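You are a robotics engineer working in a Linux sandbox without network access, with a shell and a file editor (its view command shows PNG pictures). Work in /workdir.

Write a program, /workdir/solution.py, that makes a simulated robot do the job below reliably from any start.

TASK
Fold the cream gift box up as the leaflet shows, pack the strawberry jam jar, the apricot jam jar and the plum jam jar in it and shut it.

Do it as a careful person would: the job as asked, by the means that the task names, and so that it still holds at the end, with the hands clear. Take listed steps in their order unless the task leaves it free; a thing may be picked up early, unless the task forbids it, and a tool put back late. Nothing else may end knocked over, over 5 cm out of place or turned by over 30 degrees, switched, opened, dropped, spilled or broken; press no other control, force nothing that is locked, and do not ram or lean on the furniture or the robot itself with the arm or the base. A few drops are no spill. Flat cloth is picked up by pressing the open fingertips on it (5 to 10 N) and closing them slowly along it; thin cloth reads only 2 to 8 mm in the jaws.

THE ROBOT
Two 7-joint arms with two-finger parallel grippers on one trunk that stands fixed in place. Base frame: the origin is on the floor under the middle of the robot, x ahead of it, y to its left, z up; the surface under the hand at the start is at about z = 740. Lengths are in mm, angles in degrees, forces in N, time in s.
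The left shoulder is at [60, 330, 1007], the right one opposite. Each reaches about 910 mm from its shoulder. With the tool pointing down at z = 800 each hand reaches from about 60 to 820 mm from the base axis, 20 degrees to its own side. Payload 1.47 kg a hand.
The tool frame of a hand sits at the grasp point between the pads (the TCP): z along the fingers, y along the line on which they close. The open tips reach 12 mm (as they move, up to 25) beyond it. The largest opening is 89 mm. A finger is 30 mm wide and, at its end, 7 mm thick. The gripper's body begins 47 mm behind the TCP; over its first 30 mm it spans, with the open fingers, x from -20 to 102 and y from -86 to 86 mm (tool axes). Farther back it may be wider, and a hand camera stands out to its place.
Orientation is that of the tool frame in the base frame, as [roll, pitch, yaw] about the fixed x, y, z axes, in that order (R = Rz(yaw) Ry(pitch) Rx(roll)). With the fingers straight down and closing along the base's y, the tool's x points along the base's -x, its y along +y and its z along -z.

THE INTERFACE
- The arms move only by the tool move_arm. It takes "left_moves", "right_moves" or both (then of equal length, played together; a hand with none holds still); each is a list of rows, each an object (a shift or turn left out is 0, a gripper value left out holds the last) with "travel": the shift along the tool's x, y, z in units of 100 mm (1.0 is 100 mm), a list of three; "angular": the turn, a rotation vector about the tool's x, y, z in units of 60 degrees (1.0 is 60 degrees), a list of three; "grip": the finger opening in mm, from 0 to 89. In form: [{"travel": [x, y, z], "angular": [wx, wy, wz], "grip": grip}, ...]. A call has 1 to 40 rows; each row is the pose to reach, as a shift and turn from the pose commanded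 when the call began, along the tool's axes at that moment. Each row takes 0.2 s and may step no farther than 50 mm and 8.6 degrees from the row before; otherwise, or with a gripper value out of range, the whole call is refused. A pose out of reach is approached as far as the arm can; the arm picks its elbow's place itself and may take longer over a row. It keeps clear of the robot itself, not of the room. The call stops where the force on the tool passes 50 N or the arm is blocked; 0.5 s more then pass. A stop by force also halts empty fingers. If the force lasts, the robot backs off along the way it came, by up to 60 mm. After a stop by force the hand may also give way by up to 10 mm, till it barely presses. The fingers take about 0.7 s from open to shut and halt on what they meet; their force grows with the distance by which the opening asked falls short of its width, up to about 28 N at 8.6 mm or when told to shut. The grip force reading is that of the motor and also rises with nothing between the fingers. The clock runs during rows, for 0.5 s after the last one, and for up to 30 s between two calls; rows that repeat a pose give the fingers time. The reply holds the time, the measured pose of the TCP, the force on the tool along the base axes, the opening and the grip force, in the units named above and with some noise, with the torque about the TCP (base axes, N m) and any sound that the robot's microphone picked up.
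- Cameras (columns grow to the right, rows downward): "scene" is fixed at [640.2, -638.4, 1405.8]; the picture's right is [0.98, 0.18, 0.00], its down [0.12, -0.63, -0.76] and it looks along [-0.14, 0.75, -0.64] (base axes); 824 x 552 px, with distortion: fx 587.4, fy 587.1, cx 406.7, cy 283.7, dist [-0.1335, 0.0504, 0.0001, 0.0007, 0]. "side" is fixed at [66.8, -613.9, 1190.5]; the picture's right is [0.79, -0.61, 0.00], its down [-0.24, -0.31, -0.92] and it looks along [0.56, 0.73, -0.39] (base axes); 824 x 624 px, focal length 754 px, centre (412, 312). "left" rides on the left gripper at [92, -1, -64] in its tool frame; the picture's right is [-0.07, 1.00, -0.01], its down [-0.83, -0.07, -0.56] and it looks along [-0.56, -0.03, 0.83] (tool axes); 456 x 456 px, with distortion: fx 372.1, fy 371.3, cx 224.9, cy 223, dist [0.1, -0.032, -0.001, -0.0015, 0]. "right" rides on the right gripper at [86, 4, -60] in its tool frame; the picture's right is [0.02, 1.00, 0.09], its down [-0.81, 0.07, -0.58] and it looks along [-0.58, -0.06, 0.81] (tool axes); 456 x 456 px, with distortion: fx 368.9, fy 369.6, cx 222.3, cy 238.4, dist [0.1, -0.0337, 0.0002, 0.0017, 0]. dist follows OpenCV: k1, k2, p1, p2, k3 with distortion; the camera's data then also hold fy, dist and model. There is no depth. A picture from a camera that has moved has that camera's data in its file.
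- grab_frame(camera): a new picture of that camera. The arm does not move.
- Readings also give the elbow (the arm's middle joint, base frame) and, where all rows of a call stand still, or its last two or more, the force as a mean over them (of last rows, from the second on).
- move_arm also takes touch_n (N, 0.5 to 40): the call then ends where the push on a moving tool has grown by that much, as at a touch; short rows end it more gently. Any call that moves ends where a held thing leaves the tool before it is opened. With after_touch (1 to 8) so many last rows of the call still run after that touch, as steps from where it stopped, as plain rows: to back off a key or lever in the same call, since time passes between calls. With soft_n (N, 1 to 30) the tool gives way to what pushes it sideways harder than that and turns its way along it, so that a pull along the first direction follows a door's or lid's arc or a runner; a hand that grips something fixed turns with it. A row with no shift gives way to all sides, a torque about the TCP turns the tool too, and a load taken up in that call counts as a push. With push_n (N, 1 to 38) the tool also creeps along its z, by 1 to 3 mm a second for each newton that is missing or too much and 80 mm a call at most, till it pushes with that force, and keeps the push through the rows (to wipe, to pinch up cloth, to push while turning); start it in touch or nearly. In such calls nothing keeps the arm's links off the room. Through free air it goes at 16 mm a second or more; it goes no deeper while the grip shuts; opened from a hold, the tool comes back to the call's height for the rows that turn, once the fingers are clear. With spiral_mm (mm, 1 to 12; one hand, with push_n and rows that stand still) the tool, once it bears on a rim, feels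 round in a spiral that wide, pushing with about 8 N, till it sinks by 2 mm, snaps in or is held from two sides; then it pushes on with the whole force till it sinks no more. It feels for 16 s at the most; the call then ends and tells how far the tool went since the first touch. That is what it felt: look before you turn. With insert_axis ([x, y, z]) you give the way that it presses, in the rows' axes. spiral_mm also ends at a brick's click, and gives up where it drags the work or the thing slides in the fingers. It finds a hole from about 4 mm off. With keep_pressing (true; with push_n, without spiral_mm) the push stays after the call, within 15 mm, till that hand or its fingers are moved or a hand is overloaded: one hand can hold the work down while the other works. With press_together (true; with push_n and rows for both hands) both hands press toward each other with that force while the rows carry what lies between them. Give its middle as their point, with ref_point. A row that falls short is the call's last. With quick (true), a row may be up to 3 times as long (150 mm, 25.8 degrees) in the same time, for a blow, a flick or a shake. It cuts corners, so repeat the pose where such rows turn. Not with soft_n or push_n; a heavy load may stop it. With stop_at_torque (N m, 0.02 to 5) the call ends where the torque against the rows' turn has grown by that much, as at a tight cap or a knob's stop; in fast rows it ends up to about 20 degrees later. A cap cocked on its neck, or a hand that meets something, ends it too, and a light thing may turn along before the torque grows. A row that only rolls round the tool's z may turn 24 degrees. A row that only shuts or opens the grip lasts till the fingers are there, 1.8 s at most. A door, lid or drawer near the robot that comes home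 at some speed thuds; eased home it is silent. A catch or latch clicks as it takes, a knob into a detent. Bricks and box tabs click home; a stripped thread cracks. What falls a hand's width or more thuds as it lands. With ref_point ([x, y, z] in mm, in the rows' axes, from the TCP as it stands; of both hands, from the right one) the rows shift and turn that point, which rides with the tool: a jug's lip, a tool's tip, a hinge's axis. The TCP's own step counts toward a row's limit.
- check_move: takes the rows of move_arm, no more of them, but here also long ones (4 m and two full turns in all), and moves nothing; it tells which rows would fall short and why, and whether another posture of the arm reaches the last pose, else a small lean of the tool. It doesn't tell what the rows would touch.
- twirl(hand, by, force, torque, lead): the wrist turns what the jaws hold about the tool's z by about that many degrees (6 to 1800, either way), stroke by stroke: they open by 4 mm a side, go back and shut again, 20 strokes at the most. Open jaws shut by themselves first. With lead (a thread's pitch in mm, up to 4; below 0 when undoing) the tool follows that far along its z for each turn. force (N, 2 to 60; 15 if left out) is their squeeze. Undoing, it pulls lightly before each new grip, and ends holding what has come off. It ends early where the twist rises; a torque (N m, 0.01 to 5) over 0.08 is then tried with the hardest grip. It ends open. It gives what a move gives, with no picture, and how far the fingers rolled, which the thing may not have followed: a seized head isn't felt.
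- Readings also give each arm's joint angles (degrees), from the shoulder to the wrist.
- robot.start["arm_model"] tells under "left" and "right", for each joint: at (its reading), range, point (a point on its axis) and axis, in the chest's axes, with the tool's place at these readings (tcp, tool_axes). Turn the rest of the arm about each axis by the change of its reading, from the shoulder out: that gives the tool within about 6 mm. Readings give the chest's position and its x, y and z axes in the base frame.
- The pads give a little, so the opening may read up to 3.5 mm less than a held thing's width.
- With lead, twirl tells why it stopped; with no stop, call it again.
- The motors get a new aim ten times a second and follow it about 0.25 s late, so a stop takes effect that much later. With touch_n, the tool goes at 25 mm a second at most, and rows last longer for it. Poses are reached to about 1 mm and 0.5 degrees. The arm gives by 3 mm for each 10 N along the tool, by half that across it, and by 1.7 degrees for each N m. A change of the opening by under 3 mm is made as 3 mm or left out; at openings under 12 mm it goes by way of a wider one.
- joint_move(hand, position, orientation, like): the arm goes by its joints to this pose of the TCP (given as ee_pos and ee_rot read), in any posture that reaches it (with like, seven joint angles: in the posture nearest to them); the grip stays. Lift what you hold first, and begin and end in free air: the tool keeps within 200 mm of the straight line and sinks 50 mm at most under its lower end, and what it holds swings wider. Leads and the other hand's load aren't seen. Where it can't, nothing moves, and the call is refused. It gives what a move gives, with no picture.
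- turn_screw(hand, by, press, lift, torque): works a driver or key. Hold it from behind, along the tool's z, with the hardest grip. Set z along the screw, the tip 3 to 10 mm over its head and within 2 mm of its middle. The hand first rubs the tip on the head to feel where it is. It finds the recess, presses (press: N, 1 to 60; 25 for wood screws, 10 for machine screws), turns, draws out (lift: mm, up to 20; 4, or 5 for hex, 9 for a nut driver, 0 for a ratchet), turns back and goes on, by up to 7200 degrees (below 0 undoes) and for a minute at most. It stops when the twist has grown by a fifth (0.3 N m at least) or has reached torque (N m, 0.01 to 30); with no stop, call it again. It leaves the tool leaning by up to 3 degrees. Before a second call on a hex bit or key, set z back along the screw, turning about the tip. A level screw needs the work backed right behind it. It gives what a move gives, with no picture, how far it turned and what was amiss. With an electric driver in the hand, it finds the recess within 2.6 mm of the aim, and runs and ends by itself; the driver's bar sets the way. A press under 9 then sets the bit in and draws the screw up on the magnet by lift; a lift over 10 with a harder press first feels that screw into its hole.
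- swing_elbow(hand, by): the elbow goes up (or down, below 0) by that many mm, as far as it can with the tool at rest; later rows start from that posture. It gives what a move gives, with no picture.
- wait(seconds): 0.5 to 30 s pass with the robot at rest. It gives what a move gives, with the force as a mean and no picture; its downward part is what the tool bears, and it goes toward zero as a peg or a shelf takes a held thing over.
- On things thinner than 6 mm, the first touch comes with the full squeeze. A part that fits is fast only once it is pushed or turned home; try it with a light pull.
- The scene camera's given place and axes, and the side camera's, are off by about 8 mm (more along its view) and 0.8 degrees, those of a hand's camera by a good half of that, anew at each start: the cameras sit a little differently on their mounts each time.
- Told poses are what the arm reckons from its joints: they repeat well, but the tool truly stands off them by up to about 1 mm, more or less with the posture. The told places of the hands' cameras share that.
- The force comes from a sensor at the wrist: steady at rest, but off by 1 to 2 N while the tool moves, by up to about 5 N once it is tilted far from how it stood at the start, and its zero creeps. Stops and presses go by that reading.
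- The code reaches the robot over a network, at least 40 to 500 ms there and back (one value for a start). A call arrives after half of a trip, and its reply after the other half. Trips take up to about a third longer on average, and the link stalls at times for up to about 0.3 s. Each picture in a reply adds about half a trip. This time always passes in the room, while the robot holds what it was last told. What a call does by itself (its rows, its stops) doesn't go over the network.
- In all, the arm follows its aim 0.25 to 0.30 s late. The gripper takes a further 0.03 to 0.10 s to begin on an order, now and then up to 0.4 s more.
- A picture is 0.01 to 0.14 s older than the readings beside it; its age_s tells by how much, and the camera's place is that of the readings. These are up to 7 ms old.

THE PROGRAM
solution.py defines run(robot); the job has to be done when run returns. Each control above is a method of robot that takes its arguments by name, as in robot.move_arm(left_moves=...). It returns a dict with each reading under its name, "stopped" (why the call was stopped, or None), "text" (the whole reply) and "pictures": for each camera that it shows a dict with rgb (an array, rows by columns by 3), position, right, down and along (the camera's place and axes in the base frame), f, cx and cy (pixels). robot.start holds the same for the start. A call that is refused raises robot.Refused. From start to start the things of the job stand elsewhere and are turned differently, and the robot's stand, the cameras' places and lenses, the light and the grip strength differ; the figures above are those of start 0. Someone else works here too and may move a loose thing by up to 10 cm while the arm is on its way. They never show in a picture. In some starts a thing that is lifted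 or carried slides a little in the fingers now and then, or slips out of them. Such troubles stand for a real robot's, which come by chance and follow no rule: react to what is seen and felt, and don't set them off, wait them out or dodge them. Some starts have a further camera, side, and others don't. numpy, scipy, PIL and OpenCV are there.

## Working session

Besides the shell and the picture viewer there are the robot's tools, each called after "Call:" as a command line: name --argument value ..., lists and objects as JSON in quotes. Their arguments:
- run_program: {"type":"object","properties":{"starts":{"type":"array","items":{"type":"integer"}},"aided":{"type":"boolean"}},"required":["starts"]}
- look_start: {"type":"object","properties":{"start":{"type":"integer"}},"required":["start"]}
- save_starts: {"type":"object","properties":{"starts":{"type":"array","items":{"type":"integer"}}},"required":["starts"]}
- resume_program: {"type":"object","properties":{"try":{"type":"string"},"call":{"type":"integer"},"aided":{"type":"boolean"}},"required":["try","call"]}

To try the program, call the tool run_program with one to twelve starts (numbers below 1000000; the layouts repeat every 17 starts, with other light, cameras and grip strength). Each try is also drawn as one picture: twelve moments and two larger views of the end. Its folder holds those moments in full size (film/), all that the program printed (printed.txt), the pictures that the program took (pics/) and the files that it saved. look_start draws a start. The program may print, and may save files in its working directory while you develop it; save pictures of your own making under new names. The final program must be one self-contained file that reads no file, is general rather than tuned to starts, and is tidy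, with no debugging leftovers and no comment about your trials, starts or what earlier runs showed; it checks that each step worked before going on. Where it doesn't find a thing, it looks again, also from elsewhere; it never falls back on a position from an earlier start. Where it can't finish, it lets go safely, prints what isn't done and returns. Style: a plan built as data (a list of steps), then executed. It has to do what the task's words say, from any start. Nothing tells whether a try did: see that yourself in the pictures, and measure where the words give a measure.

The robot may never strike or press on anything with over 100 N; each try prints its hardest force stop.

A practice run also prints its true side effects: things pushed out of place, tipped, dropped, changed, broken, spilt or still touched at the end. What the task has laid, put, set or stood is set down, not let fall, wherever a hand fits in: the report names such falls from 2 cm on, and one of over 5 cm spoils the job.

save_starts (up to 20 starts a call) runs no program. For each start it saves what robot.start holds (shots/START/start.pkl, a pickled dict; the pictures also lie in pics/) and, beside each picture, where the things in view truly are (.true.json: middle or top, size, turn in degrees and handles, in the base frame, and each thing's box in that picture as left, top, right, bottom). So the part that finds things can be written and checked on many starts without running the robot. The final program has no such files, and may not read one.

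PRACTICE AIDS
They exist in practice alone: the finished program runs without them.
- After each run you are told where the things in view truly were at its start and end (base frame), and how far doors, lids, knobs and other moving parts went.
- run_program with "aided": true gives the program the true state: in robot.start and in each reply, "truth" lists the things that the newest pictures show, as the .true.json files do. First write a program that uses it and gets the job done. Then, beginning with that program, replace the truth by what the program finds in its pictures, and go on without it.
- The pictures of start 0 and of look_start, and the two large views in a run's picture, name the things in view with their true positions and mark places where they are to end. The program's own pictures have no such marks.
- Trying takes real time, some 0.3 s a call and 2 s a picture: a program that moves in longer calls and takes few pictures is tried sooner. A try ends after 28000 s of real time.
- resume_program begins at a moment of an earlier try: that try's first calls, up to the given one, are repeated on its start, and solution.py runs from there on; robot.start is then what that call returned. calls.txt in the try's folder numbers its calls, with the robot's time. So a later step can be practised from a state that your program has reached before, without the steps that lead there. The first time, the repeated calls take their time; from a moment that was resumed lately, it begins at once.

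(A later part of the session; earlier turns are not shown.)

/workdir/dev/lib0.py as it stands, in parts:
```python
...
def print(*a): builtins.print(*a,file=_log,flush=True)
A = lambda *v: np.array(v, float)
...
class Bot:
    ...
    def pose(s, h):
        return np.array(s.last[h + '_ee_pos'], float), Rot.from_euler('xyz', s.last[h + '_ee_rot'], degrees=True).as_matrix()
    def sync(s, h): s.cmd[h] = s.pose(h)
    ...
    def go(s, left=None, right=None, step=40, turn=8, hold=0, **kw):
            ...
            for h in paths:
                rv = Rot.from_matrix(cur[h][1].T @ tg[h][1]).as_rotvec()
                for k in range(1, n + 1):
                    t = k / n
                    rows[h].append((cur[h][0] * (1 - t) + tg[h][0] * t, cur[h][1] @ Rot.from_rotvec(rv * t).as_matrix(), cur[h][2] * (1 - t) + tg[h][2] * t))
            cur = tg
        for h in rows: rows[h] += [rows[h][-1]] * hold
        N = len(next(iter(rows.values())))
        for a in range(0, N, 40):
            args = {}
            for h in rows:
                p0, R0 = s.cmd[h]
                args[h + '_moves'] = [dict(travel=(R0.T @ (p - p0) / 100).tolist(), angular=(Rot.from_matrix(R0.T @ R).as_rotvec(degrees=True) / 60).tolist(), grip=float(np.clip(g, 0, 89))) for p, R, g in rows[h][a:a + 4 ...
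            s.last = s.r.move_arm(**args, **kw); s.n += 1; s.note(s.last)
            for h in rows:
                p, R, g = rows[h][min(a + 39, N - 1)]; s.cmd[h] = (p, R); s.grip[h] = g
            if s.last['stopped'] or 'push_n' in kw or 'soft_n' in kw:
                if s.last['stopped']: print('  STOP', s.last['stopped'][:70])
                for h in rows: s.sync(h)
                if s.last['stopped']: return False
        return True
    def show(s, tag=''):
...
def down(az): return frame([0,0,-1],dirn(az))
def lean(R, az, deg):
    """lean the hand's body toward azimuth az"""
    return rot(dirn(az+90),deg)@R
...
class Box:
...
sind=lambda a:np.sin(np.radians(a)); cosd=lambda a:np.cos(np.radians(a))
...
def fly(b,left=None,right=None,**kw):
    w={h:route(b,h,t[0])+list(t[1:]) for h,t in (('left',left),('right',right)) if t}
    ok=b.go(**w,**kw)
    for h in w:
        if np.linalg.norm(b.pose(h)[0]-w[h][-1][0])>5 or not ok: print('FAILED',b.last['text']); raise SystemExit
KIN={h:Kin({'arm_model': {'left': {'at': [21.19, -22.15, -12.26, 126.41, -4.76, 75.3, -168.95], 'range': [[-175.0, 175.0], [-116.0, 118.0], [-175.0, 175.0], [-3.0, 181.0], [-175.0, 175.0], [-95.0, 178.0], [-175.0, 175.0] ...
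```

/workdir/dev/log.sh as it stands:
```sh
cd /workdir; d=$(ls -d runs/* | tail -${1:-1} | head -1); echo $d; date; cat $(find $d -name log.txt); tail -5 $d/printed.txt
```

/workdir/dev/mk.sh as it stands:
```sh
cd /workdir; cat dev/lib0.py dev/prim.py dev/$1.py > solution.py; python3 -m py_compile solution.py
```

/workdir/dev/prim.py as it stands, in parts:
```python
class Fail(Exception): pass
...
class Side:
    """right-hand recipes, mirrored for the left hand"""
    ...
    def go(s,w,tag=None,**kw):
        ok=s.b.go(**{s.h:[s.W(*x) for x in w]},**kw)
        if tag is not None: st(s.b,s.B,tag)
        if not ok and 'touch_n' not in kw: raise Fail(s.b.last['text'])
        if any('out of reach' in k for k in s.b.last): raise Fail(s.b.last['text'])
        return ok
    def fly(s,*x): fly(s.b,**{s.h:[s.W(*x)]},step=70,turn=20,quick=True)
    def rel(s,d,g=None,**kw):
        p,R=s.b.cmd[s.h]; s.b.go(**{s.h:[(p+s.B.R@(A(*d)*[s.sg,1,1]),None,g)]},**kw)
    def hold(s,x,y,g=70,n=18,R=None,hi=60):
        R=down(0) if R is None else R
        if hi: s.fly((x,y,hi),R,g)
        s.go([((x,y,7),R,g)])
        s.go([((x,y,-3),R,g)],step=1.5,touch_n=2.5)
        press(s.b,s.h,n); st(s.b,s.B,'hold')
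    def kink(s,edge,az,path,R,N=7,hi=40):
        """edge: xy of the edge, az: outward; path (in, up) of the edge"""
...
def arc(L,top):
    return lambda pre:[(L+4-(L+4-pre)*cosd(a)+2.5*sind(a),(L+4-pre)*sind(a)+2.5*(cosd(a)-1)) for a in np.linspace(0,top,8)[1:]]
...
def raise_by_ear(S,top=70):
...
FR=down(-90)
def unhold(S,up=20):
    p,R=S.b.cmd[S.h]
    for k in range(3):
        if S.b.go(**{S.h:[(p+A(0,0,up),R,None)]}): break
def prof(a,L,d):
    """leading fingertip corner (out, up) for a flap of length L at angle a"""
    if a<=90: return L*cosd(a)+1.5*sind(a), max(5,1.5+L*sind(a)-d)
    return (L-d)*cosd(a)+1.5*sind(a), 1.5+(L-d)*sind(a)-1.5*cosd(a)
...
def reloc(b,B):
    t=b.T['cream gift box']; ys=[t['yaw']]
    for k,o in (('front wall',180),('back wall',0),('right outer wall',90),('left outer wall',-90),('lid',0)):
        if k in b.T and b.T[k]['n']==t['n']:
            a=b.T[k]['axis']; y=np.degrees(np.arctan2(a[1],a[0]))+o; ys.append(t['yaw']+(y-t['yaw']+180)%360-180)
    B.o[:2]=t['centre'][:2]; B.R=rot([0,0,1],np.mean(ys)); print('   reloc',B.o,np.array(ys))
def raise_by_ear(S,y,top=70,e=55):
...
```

Call:
run_program --starts '[0]' --aided true

```text
start 0: the program crashed; ended at 110 s after 48 calls; force stops 0; side effects: jam box front is still touched; jam box left inner is still touched; picture: runs/020_start0/film.png
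truly, at the start (base frame, mm): cream gift box middle [449.0, -71.0, 742.0], turned -92.0 degrees; strawberry jam jar middle [682.0, 112.0, 760.0], turned -90.0 degrees; cream gift box inside top [453.0, -71.0, 743.0], turned -92.0 degrees; apricot jam jar middle [536.0, 233.0, 760.0], turned -123.0 degrees; plum jam jar middle [613.0, 230.0, 760.0], turned 74.0 degrees; cream gift box right outer wall middle [444.0, -194.0, 742.0], turned to -0.0 degrees (shut 90.0, open 0.0); cream gift box right wall top middle [443.0, -226.0, 742.0], turned to 0.0 degrees (shut 90.0, open 0.0); cream gift box right front ear middle [360.0, -183.0, 742.0], turned to -0.0 degrees (shut 90.0, open 0.0); cream gift box right back ear middle [528.0, -189.0, 742.0], turned to 0.0 degrees (shut 90.0, open 0.0); cream gift box front wall middle [364.0, -68.0, 742.0], turned to 0.0 degrees (shut 90.0, open 0.0); cream gift box back wall middle [534.0, -75.0, 742.0], turned to -0.0 degrees (shut 90.0, open 0.0); cream gift box right inner wall middle [441.0, -258.0, 742.0], turned to 0.0 degrees (shut 90.0, open 0.0); cream gift box right lid wing middle [615.0, -181.0, 742.0], turned to 0.0 degrees (shut 90.0, open 0.0); cream gift box lid middle [618.0, -78.0, 742.0], turned to -0.0 degrees (shut 90.0, open 0.0); cream gift box left outer wall middle [454.0, 51.0, 742.0], turned to -0.0 degrees (shut 90.0, open 0.0); cream gift box left front ear middle [369.0, 47.0, 742.0], turned to -0.0 degrees (shut 90.0, open 0.0)
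truly, at the end (base frame, mm): cream gift box middle [463.0, -72.0, 742.0], turned -89.0 degrees; strawberry jam jar middle [682.0, 112.0, 760.0], turned -90.0 degrees; cream gift box inside top [467.0, -71.0, 743.0], turned -89.0 degrees; apricot jam jar middle [536.0, 233.0, 760.0], turned -123.0 degrees; plum jam jar middle [613.0, 230.0, 760.0], turned 74.0 degrees; cream gift box left inner wall middle [460.0, 115.0, 742.0], turned to -0.0 degrees (shut 90.0, open 0.0); cream gift box front wall middle [421.0, -72.0, 767.0], turned to 119.7 degrees (shut 90.0, open 0.0); cream gift box left wall top middle [461.0, 83.0, 742.0], turned to 0.0 degrees (shut 90.0, open 0.0); cream gift box left outer wall middle [461.0, 51.0, 742.0], turned to -0.0 degrees (shut 90.0, open 0.0); cream gift box left front ear middle [418.0, 43.0, 766.0], turned to -0.8 degrees (shut 90.0, open 0.0); cream gift box left back ear middle [527.0, 44.0, 768.0], turned to -1.3 degrees (shut 90.0, open 0.0); cream gift box back wall middle [528.0, -70.0, 770.0], turned to 73.2 degrees (shut 90.0, open 0.0); cream gift box right front ear middle [423.0, -187.0, 765.0], turned to 1.7 degrees (shut 90.0, open 0.0); cream gift box lid middle [529.0, -70.0, 852.0], turned to 25.0 degrees (shut 90.0, open 0.0); cream gift box left lid wing middle [527.0, 33.0, 852.0], turned to 0.0 degrees (shut 90.0, open 0.0); cream gift box right outer wall middle [465.0, -194.0, 742.0], turned to -0.0 degrees (shut 90.0, open 0.0)
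truly, parts that move: cream gift box right outer wall turns from 90 (shut) to 0 (open) degrees: -0 at the start, -7.8 to -0 on the way, -0 at the end; cream gift box right wall top turns from 90 (shut) to 0 (open) degrees: 0 at the start, 0 to 1.3 on the way, 1.3 at the end; cream gift box right front ear turns from 90 (shut) to 0 (open) degrees: -0 at the start, -7.7 to 55.1 on the way, 1.7 at the end; cream gift box right back ear turns from 90 (shut) to 0 (open) degrees: 0 at the start, 0 to 55 on the way, 29.7 at the end; cream gift box front wall turns from 90 (shut) to 0 (open) degrees: 0 at the start, 0 to 141.5 on the way, 119.7 at the end; cream gift box back wall turns from 90 (shut) to 0 (open) degrees: -0 at the start, -0 to 109.6 on the way, 73.2 at the end; cream gift box right inner wall turns from 90 (shut) to 0 (open) degrees: 0 at the start, 0 to 0 on the way, -0 at the end; cream gift box right lid wing turns from 90 (shut) to 0 (open) degrees: 0 at the start, -0.3 to 0 on the way, -0.3 at the end
Traceback (most recent call last):
  File "solution.py", line 274, in run
    push_front(R)
    ~~~~~~~~~~^^^
  File "solution.py", line 236, in push_front
    S.go([P(a) for a in range(160,69,-10)]+[((-10,-85,75),FR,60,(-16,0,0))],hold=2,tag='rel')
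    ~~~~^^^^^^^^^^^^^^^^^^^^^^^^^^^^^^^^^^^^^^^^^^^^^^^^^^^^^^^^^^^^^^^^^^^^^^^^^^^^^^^^^^^^^
  File "solution.py", line 154, in go
    if not ok and 'touch_n' not in kw: raise Fail(s.b.last['text'])
                                       ^^^^^^^^^^^^^^^^^^^^^^^^^^^^
<run_path>.Fail: time: 110.2
left_ee_pos: [457.3, 126.3, 759.5]
left_ee_rot: [179.3, 7.8, 88.8]
left_force: [-2.8, 0.2, 23.4]
left_still pressing with: 22
left_ft_torque: [0.39, 0.19, 0.4]
left_grip_width: 80.1
left_grasp_force: 11.2
left_joint angles: [-3.2, 18.7, 27.1, 137.2, -3.6, 22.6, 114.5]
left_elbow: [199.9, 314.1, 1269.2]
right_ee_pos: [406.0, -61.6, 792.8]
right_ee_rot: [-179.9, -0.1, 177.3]
right_force: [-2.2, -1.5, 1.1]
right_ft_torque: [0.06, 0.01, 0.05]
right_grip_width: 60.1
right_grasp_force: 0.0
right_joint angles: [8.2, 13.3, 29.0, 135.0, -11.6, 34.1, -131.0]
right_elbow: [167.0, -289.0, 1282.0]
right joints allow a turn about the tool's z of: [320.0, -80.0]
chest position: [-0.4, -0.0, 1007.0]
chest axes: [[1.0, 0.0, 0.0005], [0.0, 1.0, 0.0001], [-0.0005, -0.0001, 1.0]]
stopped in row 4 (right hand): the held thing left the tool; the commanded pose is now the measured one
```

```bash
/workdir/dev/log.sh | cut -c1-200
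```

```text
runs/020_start0
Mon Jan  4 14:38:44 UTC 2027
  STOP stopped in row 5 (left hand): the force on the tool changed by as much
[6] 14.2 hold |l [-50.3   0.8   3. ] F[-4.67 -2.65 19.91] |r [200.3  -0.4 200.3] F[-0.04 -0.08  0.19]  @449,-71,742/-92/0
   reloc [449. -71. 740.] [-92.  -92.3 -92.3 -92.3 -92.3 -92.3]
  STOP stopped in row 5 (right hand): the force on the tool changed by as muc
[10] 21.1 pre |l [-50.    0.8   3. ] F[-4.91 -2.49 19.8 ] |r [157.4 -78.8   0.4] F[9.8  0.28 2.2 ]  @449,-71,742/-92/0
[11] 22.4 pre |l [-50.    0.8   3. ] F[-4.9  -2.69 20.  ] |r [157.4 -78.8   0.4] F[8.08 0.62 1.2 ]  @449,-71,742/-92/0
[12] 25.0 kinked |l [-50.1   0.8   3. ] F[-4.8  -2.59 19.7 ] |r [138.2 -78.4  35.9] F[ 2.03 -0.72  1.3 ] rfe=52 @449,-71,742/-92/0
[13] 26.4 free |l [-50.1   0.8   3. ] F[-5.01 -2.4  19.9 ] |r [168.4 -78.7  34.7] F[ 0.01 -0.2   0.  ] rfe=23 @449,-71,742/-92/0
   reloc [449. -71. 740.] [-92.  -92.3 -92.3 -92.3 -92.3]
[16] 34.6 pinch |l [-49.9   0.9   3. ] F[-4.63 -2.39 19.65] |r [103.9 -77.8  21.5] F[ 0.68 -0.18  1.67] fw=1 rfe=55 @449,-71,742/-92/0
[17] 37.6 raise |l [-49.    0.8   2.9] F[-3.41 -2.33 19.1 ] |r [104.7 -56.   31. ] F[ 0.82 -0.57  3.4 ] fw=50 rfe=55 @449,-72,742/-93/0
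[18] 40.5 let go |l [-49.1   1.2   2.8] F[-3.62 -2.14 19.1 ] |r [128.5 -75.7  71.5] F[ 0.21 -0.19  0.  ] fw=23 rfe=31 @450,-72,742/-92/0
   reloc [450. -72. 740.] [-92.  -92.3 -92.3 -92.3 -92.3]
  STOP stopped in row 4 (right hand): the force on the tool changed by as muc
[22] 47.5 pre |l [-50.3   0.2   2.7] F[-2.95 -1.32 18.8 ] |r [157.3  78.5   0.4] F[ 6.25 -1.16  2.8 ] fw=23 @450,-72,742/-92/0
[23] 50.0 kinked |l [-50.6   0.5   2.6] F[-3.25 -1.33 18.7 ] |r [141.4  80.1  38.1] F[ 7.93 -0.49  6.7 ] fw=23 rbe=46 @450,-72,742/-92/0
[24] 51.4 free |l [-50.6   0.5   2.6] F[-3.35 -1.43 18.9 ] |r [167.5  78.3  34.9] F[-0.28 -0.51  0.3 ] fw=23 rbe=19 @450,-72,742/-92/0
   reloc [450. -72. 740.] [-92.  -91.7 -91.7 -91.7 -91.7]
[27] 58.7 pinch |l [-50.6   1.2   2.5] F[-3.22 -1.97 20.36] |r [103.2  78.8  21.1] F[ 0.91 -0.57  1.01] fw=23 rbe=55 @450,-72,742/-92/0
[28] 62.4 raise |l [-50.1   1.4   2.5] F[-2.26 -1.37 19.8 ] |r [103.8  49.   30.1] F[0.18 0.71 2.8 ] bw=64 fw=23 rbe=55 @451,-72,742/-92/0
[29] 66.2 let go |l [-49.8   1.2   2.5] F[-2.25 -1.57 19.8 ] |r [129.1  67.   72.8] F[0.4  0.11 0.1 ] bw=27 fw=23 rbe=30 @450,-72,742/-92/0
  STOP stopped in row 1 (left hand): the held thing left the tool; the comman
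  STOP stopped in row 3 (left hand): the force on the tool changed by as much
[35] 74.7 hold |l [-197.9    0.1    4.7] F[-2.03 -3.85 21.72] |r [129.   66.7  72.8] F[0.19 0.02 0.18] bw=26 rbe=30 @449,-72,742/-92/0
   reloc [449. -72. 740.] [-92.  -92.3 -92.3 -92.3]
[38] 84.8 90 |l [-197.9   -0.8    4.6] F[-2.35 -3.99 21.7 ] |r [ -0.4  74.7 193.1] F[-0.43  0.68  0.  ] bw=82 fw=23 l=10 tf=2 @447,-71,742/-93/0
[39] 87.4 120 |l [-197.9   -0.8    4.6] F[-2.35 -3.79 21.4 ] |r [ -0.8 -21.1 169.3] F[-0.44  1.08  0.7 ] bw=110 fw=23 low=2 l=14 tf=2 @447,-71,746/-93/2
[40] 91.4 top |l [-197.9   -0.8    4.7] F[-2.09 -4.02 21.52] |r [  -0.  -118.    29.6] F[ 0.6  -0.71  1.51] fw=21 lbe=-2 l=51 rfe=26 tf=2 @447,-72,742/-93/0
[41] 95.3 rel |l [-197.8   -0.8    4.7] F[-2.04 -4.01 21.47] |r [ -0.6 156.8 238.5] F[ 0.37 -0.25  0.36] bw=74 fw=21 lbe=-1 l=25 tf=2 @447,-72,742/-93/0
   reloc [447. -72. 740.] [-93.  -92.9 -92.9 -92.9 -92.9]
[45] 104.5 90 |l [-196.9    0.3    4.4] F[-0.28 -2.42 21.1 ] |r [ -9.  -74.9  44.4] F[ 2.41 -4.18  1.7 ] bw=73 fw=76 lbe=-1 l=25 rfe=26 @460,-71,742/-90/0
[46] 106.8 130 |l [-196.6    0.4    4.2] F[-0.47 -2.63 22.6 ] |r [-12.5 -46.3  38.8] F[-0.99 -6.16  6.7 ] bw=73 fw=109 lbe=-1 low=2 l=25 rfe=26 row=-8 @463,-71,745/-89/2
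[47] 108.9 top |l [-196.5    0.4    4.3] F[-0.13 -2.42 22.2 ] |r [-13.5 -30.4  21.8] F[  0.92 -10.04  21.01] bw=73 fw=142 lbe=-1 lfe=-8 l=25 rfe=-8 @463,-72,742/-89/0
  STOP stopped in row 4 (right hand): the held thing left the tool; the comma
[48] 110.2 rel |l [-196.5    0.5    4.2] F[-0.06 -2.81 23.4 ] |r [ -8.3 -41.5  32. ] F[ 1.61 -2.12  1.1 ] bw=73 fw=120 lbe=-1 lfe=-1 l=25 rfe=2 @463,-72,742/-89/0
right_elbow: [167.0, -289.0, 1282.0]
right joints allow a turn about the tool's z of: [320.0, -80.0]
chest position: [-0.4, -0.0, 1007.0]
chest axes: [[1.0, 0.0, 0.0005], [0.0, 1.0, 0.0001], [-0.0005, -0.0001, 1.0]]
stopped in row 4 (right hand): the held thing left the tool; the commanded pose is now the measured one
```

```bash
cd /workdir && python3 - <<'EOF'
s=open('dev/lib0.py').read()
s=s.replace("""        for a in range(0, N, 40):
            args = {}""","""        nxt = 0
        while nxt < N:
            a = nxt; nxt += 40
            args = {}""")
s=s.replace("""                if s.last['stopped']: return False
""","""                if s.last['stopped'] and 'held thing left' in s.last['stopped']:
                    import re
                    nxt = min(N-1, a + int(re.search(r'row (\\d+)', s.last['stopped']).group(1)) - 1); continue
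                if s.last['stopped']: return False
""")
open('dev/lib0.py','w').write(s)
s=open('dev/prim.py').read()
s=s.replace("raise Fail(s.b.last['text'])","print(s.b.last['text'][-300:]); raise SystemExit")
s+='''
def pull_lid(S,top=140):
    o=(16,0,0)
    P=lambda a:((0,56.5+prof(a,218,25)[0],prof(a,218,25)[1]),lean(FR,-90,np.interp(a,[30,70,90,110],[15,0,0,-15])),50,o)
    Q=lambda a,r:((0,56.5+r*cosd(a)+1.5*sind(a),1.5+r*sind(a)-1.5*cosd(a)),lean(FR,90,25),50,o)
    S.fly((0,255,165),lean(FR,-90,20),50,o)
    S.go([((0,268,85),lean(FR,-90,15),50,o)]+[P(a) for a in range(30,111,10)],step=25,tag=110)
    S.go([Q(118,130),Q(120,80),Q(122,52)],step=20,tag=120)
    S.go([Q(132,52),Q(top+5,52)],step=6,hold=2,tag='top')
    S.go([Q(125,55),Q(110,100),Q(90,190),Q(60,190),((0,165,245),FR,50,o)],hold=2,tag='rel')
def push_front(S,top=146,x=-65):
    o=(-16,0,0)
    P=lambda a:((x,-56.5-prof(a,58,11)[0],prof(a,58,11)[1]),FR,0,o)
    S.fly((x,-125,90),FR,0,o)
    S.go([((x,-122,8),FR,0,o)])
    S.go([P(a) for a in range(20,91,10)],step=10,tag=90)
    S.go([P(a) for a in range(100,131,10)],step=10,tag=130)
    S.go([P(a) for a in (140,top)],step=10,hold=2,tag='top')
    S.go([P(a) for a in range(130,59,-10)]+[((x,-95,75),FR,0,o)],hold=2,tag='rel')
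'''
open('dev/prim.py','w').write(s)
EOF
cat > dev/e5.py <<'EOF'
def run(robot):
    b = Bot(robot); B=Box((449,-71.3,740),-92.3); R=Side(b,B,1); L=Side(b,B,-1); reloc(b,B)
    unhold(L); L.hold(194,0,85,n=28,hi=20)
    R.rel((20,0,130)); reloc(b,B)
    pull_lid(R)
    R.fly((0,-60,245),FR,0); reloc(b,B)
    push_front(R)
EOF
dev/mk.sh e5
```

```text
(no output)
```

Call:
resume_program --try "runs/020_start0" --call 29 --aided true

```text
start 0: the program ran to its end; ended at 70 s after 2 calls; force stops 0; side effects: none; picture: runs/021_start0/film.png
truly, at the start (base frame, mm): cream gift box middle [449.0, -71.0, 742.0], turned -92.0 degrees; strawberry jam jar middle [682.0, 112.0, 760.0], turned -90.0 degrees; cream gift box inside top [453.0, -71.0, 743.0], turned -92.0 degrees; apricot jam jar middle [536.0, 233.0, 760.0], turned -123.0 degrees; plum jam jar middle [613.0, 230.0, 760.0], turned 74.0 degrees; cream gift box right outer wall middle [444.0, -194.0, 742.0], turned to -0.0 degrees (shut 90.0, open 0.0); cream gift box right wall top middle [443.0, -226.0, 742.0], turned to 0.0 degrees (shut 90.0, open 0.0); cream gift box right front ear middle [360.0, -183.0, 742.0], turned to -0.0 degrees (shut 90.0, open 0.0); cream gift box right back ear middle [528.0, -189.0, 742.0], turned to 0.0 degrees (shut 90.0, open 0.0); cream gift box front wall middle [364.0, -68.0, 742.0], turned to 0.0 degrees (shut 90.0, open 0.0); cream gift box back wall middle [534.0, -75.0, 742.0], turned to -0.0 degrees (shut 90.0, open 0.0); cream gift box right inner wall middle [441.0, -258.0, 742.0], turned to 0.0 degrees (shut 90.0, open 0.0); cream gift box right lid wing middle [615.0, -181.0, 742.0], turned to 0.0 degrees (shut 90.0, open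 0.0); cream gift box lid middle [618.0, -78.0, 742.0], turned to -0.0 degrees (shut 90.0, open 0.0); cream gift box left outer wall middle [454.0, 51.0, 742.0], turned to -0.0 degrees (shut 90.0, open 0.0); cream gift box left front ear middle [369.0, 47.0, 742.0], turned to -0.0 degrees (shut 90.0, open 0.0)
truly, at the end (base frame, mm): cream gift box middle [449.0, -71.0, 742.0], turned -92.0 degrees; strawberry jam jar middle [682.0, 112.0, 760.0], turned -90.0 degrees; cream gift box inside top [453.0, -72.0, 743.0], turned -92.0 degrees; apricot jam jar middle [536.0, 233.0, 760.0], turned -123.0 degrees; plum jam jar middle [613.0, 230.0, 760.0], turned 74.0 degrees; cream gift box left inner wall middle [456.0, 115.0, 742.0], turned to -0.0 degrees (shut 90.0, open 0.0); cream gift box left wall top middle [455.0, 83.0, 742.0], turned to -0.0 degrees (shut 90.0, open 0.0); cream gift box right back ear middle [521.0, -186.0, 765.0], turned to 29.7 degrees (shut 90.0, open 0.0); cream gift box left outer wall middle [454.0, 51.0, 742.0], turned to 0.0 degrees (shut 90.0, open 0.0); cream gift box right lid wing middle [604.0, -180.0, 793.0], turned to 0.0 degrees (shut 90.0, open 0.0); cream gift box left front ear middle [372.0, 46.0, 752.0], turned to 0.0 degrees (shut 90.0, open 0.0); cream gift box left back ear middle [535.0, 40.0, 754.0], turned to 0.0 degrees (shut 90.0, open 0.0); cream gift box right wall top middle [444.0, -226.0, 742.0], turned to -0.0 degrees (shut 90.0, open 0.0); cream gift box right outer wall middle [445.0, -194.0, 742.0], turned to 0.0 degrees (shut 90.0, open 0.0); cream gift box right inner wall middle [442.0, -258.0, 742.0], turned to -0.0 degrees (shut 90.0, open 0.0); cream gift box back wall middle [532.0, -74.0, 755.0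], turned to 26.6 degrees (shut 90.0, open 0.0)
truly, parts that move: cream gift box right outer wall turns from 90 (shut) to 0 (open) degrees: -0 at the start, -0 to -0 on the way, 0 at the end; cream gift box right wall top turns from 90 (shut) to 0 (open) degrees: 0 at the start, 0 to 0 on the way, -0 at the end; cream gift box right front ear turns from 90 (shut) to 0 (open) degrees: -0 at the start, -0 to 55.1 on the way, 30.7 at the end; cream gift box right back ear turns from 90 (shut) to 0 (open) degrees: 0 at the start, 0 to 55 on the way, 29.7 at the end; cream gift box front wall turns from 90 (shut) to 0 (open) degrees: 0 at the start, 0 to 50.2 on the way, 22.9 at the end; cream gift box back wall turns from 90 (shut) to 0 (open) degrees: -0 at the start, -0 to 64.4 on the way, 26.6 at the end; cream gift box right inner wall turns from 90 (shut) to 0 (open) degrees: 0 at the start, 0 to 0 on the way, -0 at the end; cream gift box right lid wing turns from 90 (shut) to 0 (open) degrees: 0 at the start, 0 to 0 on the way, 0 at the end
```

```bash
/workdir/dev/log.sh | cut -c1-200; tail -2 /workdir/runs/021*/calls.txt | cut -c1-100
```

```text
runs/021_start0
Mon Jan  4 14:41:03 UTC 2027
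   reloc [450. -72. 740.] [-92.  -92.3 -92.3 -92.3 -92.3]
FAILED time: 70.0
left_ee_pos: [454.7, 123.6, 762.5]
left_ee_rot: [-179.7, -0.1, 87.7]
left_force: [-0.2, 0.0, 0.1]
left_ft_torque: [-0.01, -0.03, -0.01]
left_grip_width: 84.8
left_grasp_force: 0.1
left_joint angles: [4.2, 18.7, 22.5, 133.5, -14.0, 30.2, 125.5]
left_elbow: [198.1, 299.8, 1269.0]
right_ee_pos: [513.3, -215.1, 834.0]
right_ee_rot: [-151.0, -6.8, 15.1]
right_force: [-0.3, -0.1, 0.3]
right_ft_torque: [-0.01, -0.07, -0.02]
right_grip_width: 29.9
right_grasp_force: 0.0
right_joint angles: [-1.5, 12.6, 5.0, 127.8, 40.7, 47.4, -43.7]
right_elbow: [175.1, -328.0, 1281.0]
left joints allow a turn about the tool's z of: [340.0, -60.0]
chest position: [-0.0, -0.1, 1007.0]
chest axes: [[1.0, 0.0, 0.0001], [0.0, 1.0, 0.0], [-0.0001, 0.0, 1.0]]
30 67.7 s move_arm
31 70.0 s move_arm
```

```bash
cd /workdir && cat >> dev/prim.py <<'EOF'
def unhold(S,up=25):
    p,R=S.b.cmd[S.h]
    S.b.go(**{S.h:[(p+A(0,0,up),R,None)]},step=20,hold=1); S.b.sync(S.h)
EOF
dev/mk.sh e5
```

```text
(no output)
```

Call:
resume_program --try "runs/020_start0" --call 29 --aided true

```text
start 0: the program ran to its end; ended at 96 s after 11 calls; force stops 0; side effects: jam box left inner is still touched; picture: runs/022_start0/film.png
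truly, at the start (base frame, mm): cream gift box middle [449.0, -71.0, 742.0], turned -92.0 degrees; strawberry jam jar middle [682.0, 112.0, 760.0], turned -90.0 degrees; cream gift box inside top [453.0, -71.0, 743.0], turned -92.0 degrees; apricot jam jar middle [536.0, 233.0, 760.0], turned -123.0 degrees; plum jam jar middle [613.0, 230.0, 760.0], turned 74.0 degrees; cream gift box right outer wall middle [444.0, -194.0, 742.0], turned to -0.0 degrees (shut 90.0, open 0.0); cream gift box right wall top middle [443.0, -226.0, 742.0], turned to 0.0 degrees (shut 90.0, open 0.0); cream gift box right front ear middle [360.0, -183.0, 742.0], turned to -0.0 degrees (shut 90.0, open 0.0); cream gift box right back ear middle [528.0, -189.0, 742.0], turned to 0.0 degrees (shut 90.0, open 0.0); cream gift box front wall middle [364.0, -68.0, 742.0], turned to 0.0 degrees (shut 90.0, open 0.0); cream gift box back wall middle [534.0, -75.0, 742.0], turned to -0.0 degrees (shut 90.0, open 0.0); cream gift box right inner wall middle [441.0, -258.0, 742.0], turned to 0.0 degrees (shut 90.0, open 0.0); cream gift box right lid wing middle [615.0, -181.0, 742.0], turned to 0.0 degrees (shut 90.0, open 0.0); cream gift box lid middle [618.0, -78.0, 742.0], turned to -0.0 degrees (shut 90.0, open 0.0); cream gift box left outer wall middle [454.0, 51.0, 742.0], turned to -0.0 degrees (shut 90.0, open 0.0); cream gift box left front ear middle [369.0, 47.0, 742.0], turned to -0.0 degrees (shut 90.0, open 0.0)
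truly, at the end (base frame, mm): cream gift box middle [447.0, -71.0, 742.0], turned -93.0 degrees; strawberry jam jar middle [682.0, 112.0, 760.0], turned -90.0 degrees; cream gift box inside top [451.0, -71.0, 743.0], turned -93.0 degrees; apricot jam jar middle [536.0, 233.0, 760.0], turned -123.0 degrees; cream gift box left inner wall middle [455.0, 115.0, 742.0], turned to 0.3 degrees (shut 90.0, open 0.0); cream gift box tuck flap middle [574.0, -78.0, 922.0], turned to 1.1 degrees (shut 90.0, open 0.0); cream gift box left wall top middle [454.0, 84.0, 742.0], turned to 0.2 degrees (shut 90.0, open 0.0); cream gift box left outer wall middle [452.0, 51.0, 742.0], turned to -0.7 degrees (shut 90.0, open 0.0); cream gift box lid middle [545.0, -76.0, 847.0], turned to 1.1 degrees (shut 90.0, open 0.0); cream gift box left back ear middle [519.0, 40.0, 768.0], turned to -0.9 degrees (shut 90.0, open 0.0); cream gift box left front ear middle [370.0, 47.0, 753.0], turned to 0.0 degrees (shut 90.0, open 0.0); cream gift box left lid wing middle [550.0, 27.0, 848.0], turned to 0.0 degrees (shut 90.0, open 0.0); cream gift box right lid wing middle [541.0, -179.0, 847.0], turned to 0.0 degrees (shut 90.0, open 0.0); cream gift box back wall middle [514.0, -74.0, 769.0], turned to 67.5 degrees (shut 90.0, open 0.0); cream gift box front wall middle [364.0, -67.0, 753.0], turned to 22.8 degrees (shut 90.0, open 0.0); cream gift box right back ear middle [504.0, -188.0, 769.0], turned to 9.6 degrees (shut 90.0, open 0.0)
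truly, parts that move: cream gift box right outer wall turns from 90 (shut) to 0 (open) degrees: -0 at the start, -0 to -0 on the way, 0 at the end; cream gift box right wall top turns from 90 (shut) to 0 (open) degrees: 0 at the start, 0 to 0 on the way, -0 at the end; cream gift box right front ear turns from 90 (shut) to 0 (open) degrees: -0 at the start, -0 to -0 on the way, -0 at the end; cream gift box right back ear turns from 90 (shut) to 0 (open) degrees: 0 at the start, -3.1 to 29.7 on the way, 9.6 at the end; cream gift box front wall turns from 90 (shut) to 0 (open) degrees: 0 at the start, 0 to 22.9 on the way, 22.8 at the end; cream gift box back wall turns from 90 (shut) to 0 (open) degrees: -0 at the start, -0 to 138.1 on the way, 67.5 at the end; cream gift box right inner wall turns from 90 (shut) to 0 (open) degrees: 0 at the start, 0 to 0 on the way, -0 at the end; cream gift box right lid wing turns from 90 (shut) to 0 (open) degrees: 0 at the start, 0 to 0 on the way, 0 at the end
```

```bash
/workdir/dev/log.sh | cut -c1-200; tail -1 /workdir/runs/022*/calls.txt | cut -c1-100
```

```text
runs/022_start0
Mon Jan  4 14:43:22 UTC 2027
   reloc [450. -72. 740.] [-92.  -92.3 -92.3 -92.3 -92.3]
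  STOP stopped in row 5 (left hand): the force on the tool changed by as much
[5] 76.5 hold |l [-193.6    0.9    2.5] F[-2.55 -3.98 27.63] |r [128.5  67.4  72.7] F[ 0.05 -0.02  0.09] bw=26 rbe=30 @449,-71,742/-92/0
   reloc [449. -71. 740.] [-92.  -92.3 -92.3 -92.3]
[8] 87.2 110 |l [-192.6    1.9    2.5] F[-2.74 -4.31 28.5 ] |r [ -0.7   7.2 178.5] F[-0.14  1.1   0.2 ] bw=101 low=1 l=12 rbe=30 tf=2 @447,-71,743/-93/1
[9] 89.9 120 |l [-192.6    1.8    2.5] F[-2.54 -4.1  27.8 ] |r [-0.7 45.3 40.3] F[0.45 1.42 3.1 ] bw=119 lbe=-1 l=1 rbe=5 tf=1 @447,-71,742/-93/0
[10] 91.9 top |l [-192.6    1.9    2.5] F[-2.58 -4.06 27.71] |r [-0.8 33.1 28.3] F[0.29 5.11 6.16] bw=138 fw=23 lbe=-4 l=1 rbe=-3 @447,-71,742/-93/0
[11] 95.5 rel |l [-192.6    1.9    2.5] F[-2.55 -4.   28.4 ] |r [  0.5 146.9 163.9] F[ 0.3   0.01 -0.1 ] bw=68 fw=23 lbe=-1 low=-1 l=1 tf=1 @447,-71,742/-93/0
   !! right hand out of reach, approached as far as the arm can row 9 (row 9: the arm is stretched; short by 21.0 mm and 0.0 degrees)
right hand out of reach, approached as far as the arm can: row 9 (row 9: the arm is stretched; short by 21.0 mm and 0.0 degrees)
right joints allow a turn about the tool's z of: [330.0, -20.0]
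chest position: [-0.4, -0.1, 1007.0]
chest axes: [[1.0, 0.0, 0.0005], [0.0, 1.0, 0.0], [-0.0005, 0.0, 1.0]]
40 95.5 s move_arm
```

```bash
cd /workdir && python3 - <<'EOF'
s=open('dev/prim.py').read()
s=s.replace("S.go([Q(125,55),Q(110,100),Q(90,190),Q(60,190),((0,165,245),FR,50,o)],hold=2,tag='rel')","S.go([Q(125,55),Q(115,130),P(100),P(85),((0,72,235),FR,50,o)],hold=2,tag='rel')")
s+='''
def fold_ear(S,y,th=72,s=16):
    R=lean(FR,0,42)
    def P(x,v,dt,up=0):
        t=th+dt; return ((x,y*(56.5+s*cosd(t)-v*sind(t)),max(12,-3+s*sind(t)+v*cosd(t))+up),R,0)
    S.fly(*P(175,-28,0,25))
    S.go([P(160,-28,0),P(134,-26,0),P(132,-10,4),P(124,10,8),P(113,24,4),P(97,34,0)],step=10,tag='ear 90')
    S.go([P(80,44,-3),P(64,36,-5),P(58,23,-7)],step=8,hold=1,tag='ear top')
    S.go([P(64,40,0),P(85,46,0),P(120,40,0),P(170,30,0,25)],step=20,tag='ear rel')
def roll(S):
    g=24; o=(0,-g/2,0); Y=-2
    P=lambda x,z,l:((x,Y,z),lean(FR,0,l),g,o)
    S.fly(*P(226,40,40))
    S.go([P(224,6.5,40),P(212,6.5,40),P(200,7,40)],step=10,tag='under')
    AR=lambda a:P(93.3+np.interp(a,[0,100],[106,100])*cosd(a),1.5+np.interp(a,[0,100],[106,100])*sind(a),np.interp(a,[20,80],[40,15]))
    for lo,hi in ((10,40),(50,70),(80,100)):
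        S.go([AR(a) for a in range(lo,hi+1,10)],step=10,tag=f'up {hi}')
    T=lambda a:P(90-42*sind(a)+2*cosd(a),61.5+42*cosd(a),15)
    S.go([T(a) for a in (35,50,65,80,92)],step=10,tag='over')
    I=lambda xi,z,xo:(((xi+xo)/2,Y,z),FR,xo-xi)
    S.go([P(68,60,12),I(46,65,76),I(46,65,90),I(46,65,106)],step=5,turn=4,hold=1,tag='swap')
    D=lambda a,xo:I(86.3-42*cosd(a)-1.5*sind(a),59.5-42*sind(a)+1.5*cosd(a),xo)
    S.go([D(10,106),D(20,100),D(30,95),D(45,95)],step=5,tag='in 45')
    S.go([D(55,95),D(65,95),D(75,95)],step=4,hold=1,tag='in 75')
    S.go([D(82,95),D(88,95),((89.8,Y,17),FR,0)],step=2,hold=4,tag='squeeze'); print(S.b.last[S.h+'_grip_width'],S.b.last[S.h+'_grasp_force'])
    S.go([((89.8,Y,20),FR,40)]*4+[((89.8,Y,90),FR,40)],hold=1,tag='done')
'''
open('dev/prim.py','w').write(s)
EOF
cat > dev/e5.py <<'EOF'
def run(robot):
    b = Bot(robot); B=Box((449,-71.3,740),-92.3); R=Side(b,B,1); L=Side(b,B,-1); reloc(b,B)
    o=(16,0,0); Q=lambda a,r:((0,56.5+r*cosd(a)+1.5*sind(a),1.5+r*sind(a)-1.5*cosd(a)),lean(FR,90,25 if r<150 else 0),50,o)
    R.go([Q(125,55),Q(115,130),Q(100,193),Q(85,193),((0,72,235),FR,50,o)],hold=2,tag='rel')
    R.fly((0,-60,235),FR,0); reloc(b,B)
    push_front(R)
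    R.fly((150,-60,100),FR,0)
    unhold(L,70); reloc(b,B); L.hold(64,0,60,n=20,hi=70)
    reloc(b,B); fold_ear(R,-1); fold_ear(R,1)
    R.rel((40,0,40)); reloc(b,B)
    R.kink((212,0),0,sidepath,down(180))
    reloc(b,B); roll(R)
EOF
dev/mk.sh e5
```

```text
(no output)
```

Call:
resume_program --try "runs/022_start0" --call 39 --aided true

```text
start 0: the program ran to its end; ended at 141 s after 19 calls; force stops 0; side effects: jam box is still touched; picture: runs/023_start0/film.png
truly, at the start (base frame, mm): cream gift box middle [449.0, -71.0, 742.0], turned -92.0 degrees; strawberry jam jar middle [682.0, 112.0, 760.0], turned -90.0 degrees; cream gift box inside top [453.0, -71.0, 743.0], turned -92.0 degrees; apricot jam jar middle [536.0, 233.0, 760.0], turned -123.0 degrees; plum jam jar middle [613.0, 230.0, 760.0], turned 74.0 degrees; cream gift box right outer wall middle [444.0, -194.0, 742.0], turned to -0.0 degrees (shut 90.0, open 0.0); cream gift box right wall top middle [443.0, -226.0, 742.0], turned to 0.0 degrees (shut 90.0, open 0.0); cream gift box right front ear middle [360.0, -183.0, 742.0], turned to -0.0 degrees (shut 90.0, open 0.0); cream gift box right back ear middle [528.0, -189.0, 742.0], turned to 0.0 degrees (shut 90.0, open 0.0); cream gift box front wall middle [364.0, -68.0, 742.0], turned to 0.0 degrees (shut 90.0, open 0.0); cream gift box back wall middle [534.0, -75.0, 742.0], turned to -0.0 degrees (shut 90.0, open 0.0); cream gift box right inner wall middle [441.0, -258.0, 742.0], turned to 0.0 degrees (shut 90.0, open 0.0); cream gift box right lid wing middle [615.0, -181.0, 742.0], turned to 0.0 degrees (shut 90.0, open 0.0); cream gift box lid middle [618.0, -78.0, 742.0], turned to -0.0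 degrees (shut 90.0, open 0.0); cream gift box left outer wall middle [454.0, 51.0, 742.0], turned to -0.0 degrees (shut 90.0, open 0.0); cream gift box left front ear middle [369.0, 47.0, 742.0], turned to -0.0 degrees (shut 90.0, open 0.0)
truly, at the end (base frame, mm): cream gift box middle [452.0, -71.0, 742.0], turned -91.0 degrees; strawberry jam jar middle [682.0, 112.0, 760.0], turned -90.0 degrees; cream gift box inside top [456.0, -71.0, 743.0], turned -91.0 degrees; apricot jam jar middle [536.0, 233.0, 760.0], turned -123.0 degrees; plum jam jar middle [613.0, 230.0, 760.0], turned 74.0 degrees; cream gift box left outer wall middle [455.0, 52.0, 742.0], turned to 0.0 degrees (shut 90.0, open 0.0); cream gift box right back ear middle [513.0, -187.0, 769.0], turned to 9.6 degrees (shut 90.0, open 0.0); cream gift box left back ear middle [523.0, 42.0, 767.0], turned to -0.9 degrees (shut 90.0, open 0.0); cream gift box left wall top middle [456.0, 84.0, 742.0], turned to -0.1 degrees (shut 90.0, open 0.0); cream gift box back wall middle [520.0, -72.0, 768.0], turned to 67.2 degrees (shut 90.0, open 0.0); cream gift box left front ear middle [372.0, 46.0, 750.0], turned to -0.0 degrees (shut 90.0, open 0.0); cream gift box right inner wall middle [448.0, -258.0, 743.0], turned to 1.0 degrees (shut 90.0, open 0.0); cream gift box right lid wing middle [550.0, -176.0, 847.0], turned to 0.0 degrees (shut 90.0, open 0.0); cream gift box right wall top middle [449.0, -226.0, 742.0], turned to 0.9 degrees (shut 90.0, open 0.0); cream gift box front wall middle [369.0, -69.0, 750.0], turned to 18.0 degrees (shut 90.0, open 0.0); cream gift box right outer wall middle [450.0, -193.0, 742.0], turned to 0.0 degrees (shut 90.0, open 0.0)
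truly, parts that move: cream gift box right outer wall turns from 90 (shut) to 0 (open) degrees: -0 at the start, -0 to -0 on the way, 0 at the end; cream gift box right wall top turns from 90 (shut) to 0 (open) degrees: 0 at the start, 0 to 0.9 on the way, 0.9 at the end; cream gift box right front ear turns from 90 (shut) to 0 (open) degrees: -0 at the start, -0 to 69.4 on the way, 35.8 at the end; cream gift box right back ear turns from 90 (shut) to 0 (open) degrees: 0 at the start, -3.1 to 29.7 on the way, 9.6 at the end; cream gift box front wall turns from 90 (shut) to 0 (open) degrees: 0 at the start, 0 to 22.9 on the way, 18 at the end; cream gift box back wall turns from 90 (shut) to 0 (open) degrees: -0 at the start, -0 to 138.1 on the way, 67.2 at the end; cream gift box right inner wall turns from 90 (shut) to 0 (open) degrees: 0 at the start, 0 to 1 on the way, 1 at the end; cream gift box right lid wing turns from 90 (shut) to 0 (open) degrees: 0 at the start, 0 to 0 on the way, 0 at the end
```

```bash
/workdir/dev/log.sh | cut -c1-220; tail -1 /workdir/runs/023*/calls.txt | cut -c1-100
```

```text
runs/023_start0
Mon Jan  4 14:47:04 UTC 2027
   reloc [447. -71. 740.] [-93.  -92.9 -92.9 -92.9 -92.9]
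[1] 95.4 rel |l [-192.5    1.7    2.6] F[-2.5  -4.01 27.59] |r [ -0.9  85.8 231.7] F[ 0.26 -0.16  0.36] bw=68 fw=23 lbe=-1 l=1 tf=1 @446,-71,742/-93/0
   reloc [446. -71. 740.] [-93.  -92.9 -92.9 -92.9 -92.9]
[5] 106.0 90 |l [-192.6    3.7    2.3] F[-2.48 -4.33 29.5 ] |r [-63.9 -77.7  46.1] F[ 0.41 -0.28  0.6 ] bw=67 fw=22 lbe=-1 l=1 rfe=30 @453,-71,742/-91/0
[6] 107.7 130 |l [-192.5    3.7    2.3] F[-2.49 -4.23 29.5 ] |r [-64.5 -47.5  36.6] F[ 0.21 -0.19  0.4 ] bw=67 fw=22 lbe=-1 l=1 rfe=30 @453,-71,742/-91/0
[7] 109.4 top |l [-192.5    3.7    2.3] F[-2.54 -4.1  29.44] |r [-64.7 -38.4  26.9] F[ 0.35 -0.13  0.28] bw=67 fw=22 lbe=-1 l=1 rfe=30 @453,-71,742/-91/0
[8] 112.5 rel |l [-192.5    3.7    2.3] F[-2.48 -4.06 29.41] |r [ -64.6 -115.2   73.7] F[ 0.46 -0.56  0.58] bw=67 fw=22 lbe=-1 l=1 rfe=30 @453,-71,742/-91/0
   reloc [452. -71. 740.] [-91.  -91.1 -91.1]
  STOP stopped in row 5 (left hand): the force on the tool changed by as much
[14] 123.4 hold |l [-64.1   0.    2.9] F[-2.67 -3.   19.79] |r [148.2 -74.1  98.7] F[ 0.19 -0.16  0.26] bw=67 fw=22 lbe=-1 rfe=30 rwt=1 @452,-71,742/-91/0
   reloc [452. -71. 740.] [-91.  -91.1 -91.1 -91.1 -91.1]
[16] 132.6 ear 90 |l [-64.1  -0.1   2.8] F[-2.35 -2.75 19.4 ] |r [ 98.4 -34.   20.5] F[1.08 1.22 0.  ] bw=67 fw=18 lbe=-1 rbe=10 rfe=69 riw=1 rwt=1 @452,-71,742/-91/0
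[17] 135.2 ear top |l [-64.   -0.1   2.8] F[-2.25 -2.54 19.2 ] |r [ 59.6 -47.9  19.4] F[0.5  0.11 0.2 ] bw=67 fw=18 lbe=-1 rbe=10 rfe=36 rwt=1 @452,-71,742/-91/0
[18] 138.7 ear rel |l [-64.   -0.    2.8] F[-2.25 -2.74 19.2 ] |r [169.8 -36.5  45.1] F[0.5  0.11 0.  ] bw=67 fw=18 lbe=-1 rfe=36 riw=1 rwt=1 @452,-71,742/-91/0
FAILED time: 140.9
left_ee_pos: [453.1, -7.0, 763.2]
left_ee_rot: [179.7, 0.1, 88.5]
left_force: [-2.3, 2.5, 19.1]
left_still pressing with: 20
left_ft_torque: [0.09, 0.31, -0.01]
left_grip_width: 61.9
left_grasp_force: 6.6
left_joint angles: [17.7, 29.3, 23.5, 117.2, -19.1, 36.8, 142.4]
left_elbow: [230.1, 254.0, 1238.8]
right_ee_pos: [531.9, -263.8, 792.4]
right_ee_rot: [138.3, -0.5, 179.2]
right_force: [-0.1, -0.5, 0.1]
right_ft_torque: [0.06, -0.06, -0.02]
right_grip_width: 0.0
right_grasp_force: 19.8
right_joint angles: [-27.8, 25.4, 21.6, 122.8, 44.6, 49.3, 138.8]
right_elbow: [219.0, -392.1, 1250.9]
right joints allow a turn about the tool's z of: [40.0, -360.0]
chest position: [-0.2, -0.1, 1007.0]
chest axes: [[1.0, 0.0, 0.0003], [0.0, 1.0, -0.0001], [-0.0003, 0.0001, 1.0]]
58 140.9 s move_arm
```

```bash
cd /workdir && python3 - <<'EOF'
s=open('dev/lib0.py').read()
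s=s.replace("""        if np.linalg.norm(b.pose(h)[0]-w[h][-1][0])>5 or not ok: print('FAILED',b.last['text']); raise SystemExit""","""        e=np.linalg.norm(b.pose(h)[0]-w[h][-1][0])
        if e>15 or not ok: print('FAILED',e,b.last['text'][-300:]); raise SystemExit
        if e>1.8: print('   resync',h,e); b.sync(h)""")
open('dev/lib0.py','w').write(s)
s=open('dev/prim.py').read()
s=s.replace("P=lambda a:((x,-56.5-prof(a,58,11)[0],prof(a,58,11)[1]),FR,0,o)","d=lambda a:np.interp(a,[50,90],[22,11]); P=lambda a:((x,-56.5-prof(a,58,d(a))[0],prof(a,58,d(a))[1]),FR,0,o)")
open('dev/prim.py','w').write(s)
EOF
cat > dev/e4.py <<'EOF'
def run(robot):
    b = Bot(robot); B=Box((449,-71.3,740),-92.3); R=Side(b,B,1); L=Side(b,B,-1)
    R.fly((200,0,200),down(90),0)
    L.fly((150,0,200),down(0),70)
    L.hold(50,0,60,n=20)
    for y in (1,-1):
        reloc(b,B); R.kink((140,78*y),0,arc(50,45),down(0))
        R.rel((0,0,20))
        reloc(b,B); raise_by_ear(R,y,85 if y<0 else 65)
        R.rel((50,0,20))
    unhold(L,50); L.hold(194,0,85,n=28,hi=50)
    R.rel((20,0,130)); reloc(b,B)
    pull_lid(R)
    R.fly((0,-60,235),FR,0); reloc(b,B)
    push_front(R)
    R.fly((150,-60,100),FR,0)
    unhold(L,70); reloc(b,B); L.hold(64,0,60,n=20,hi=70)
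    reloc(b,B); fold_ear(R,-1); fold_ear(R,1)
    R.rel((40,0,40)); reloc(b,B)
    R.kink((212,0),0,sidepath,down(180))
    reloc(b,B); roll(R)
EOF
dev/mk.sh e4
```

```text
(no output)
```

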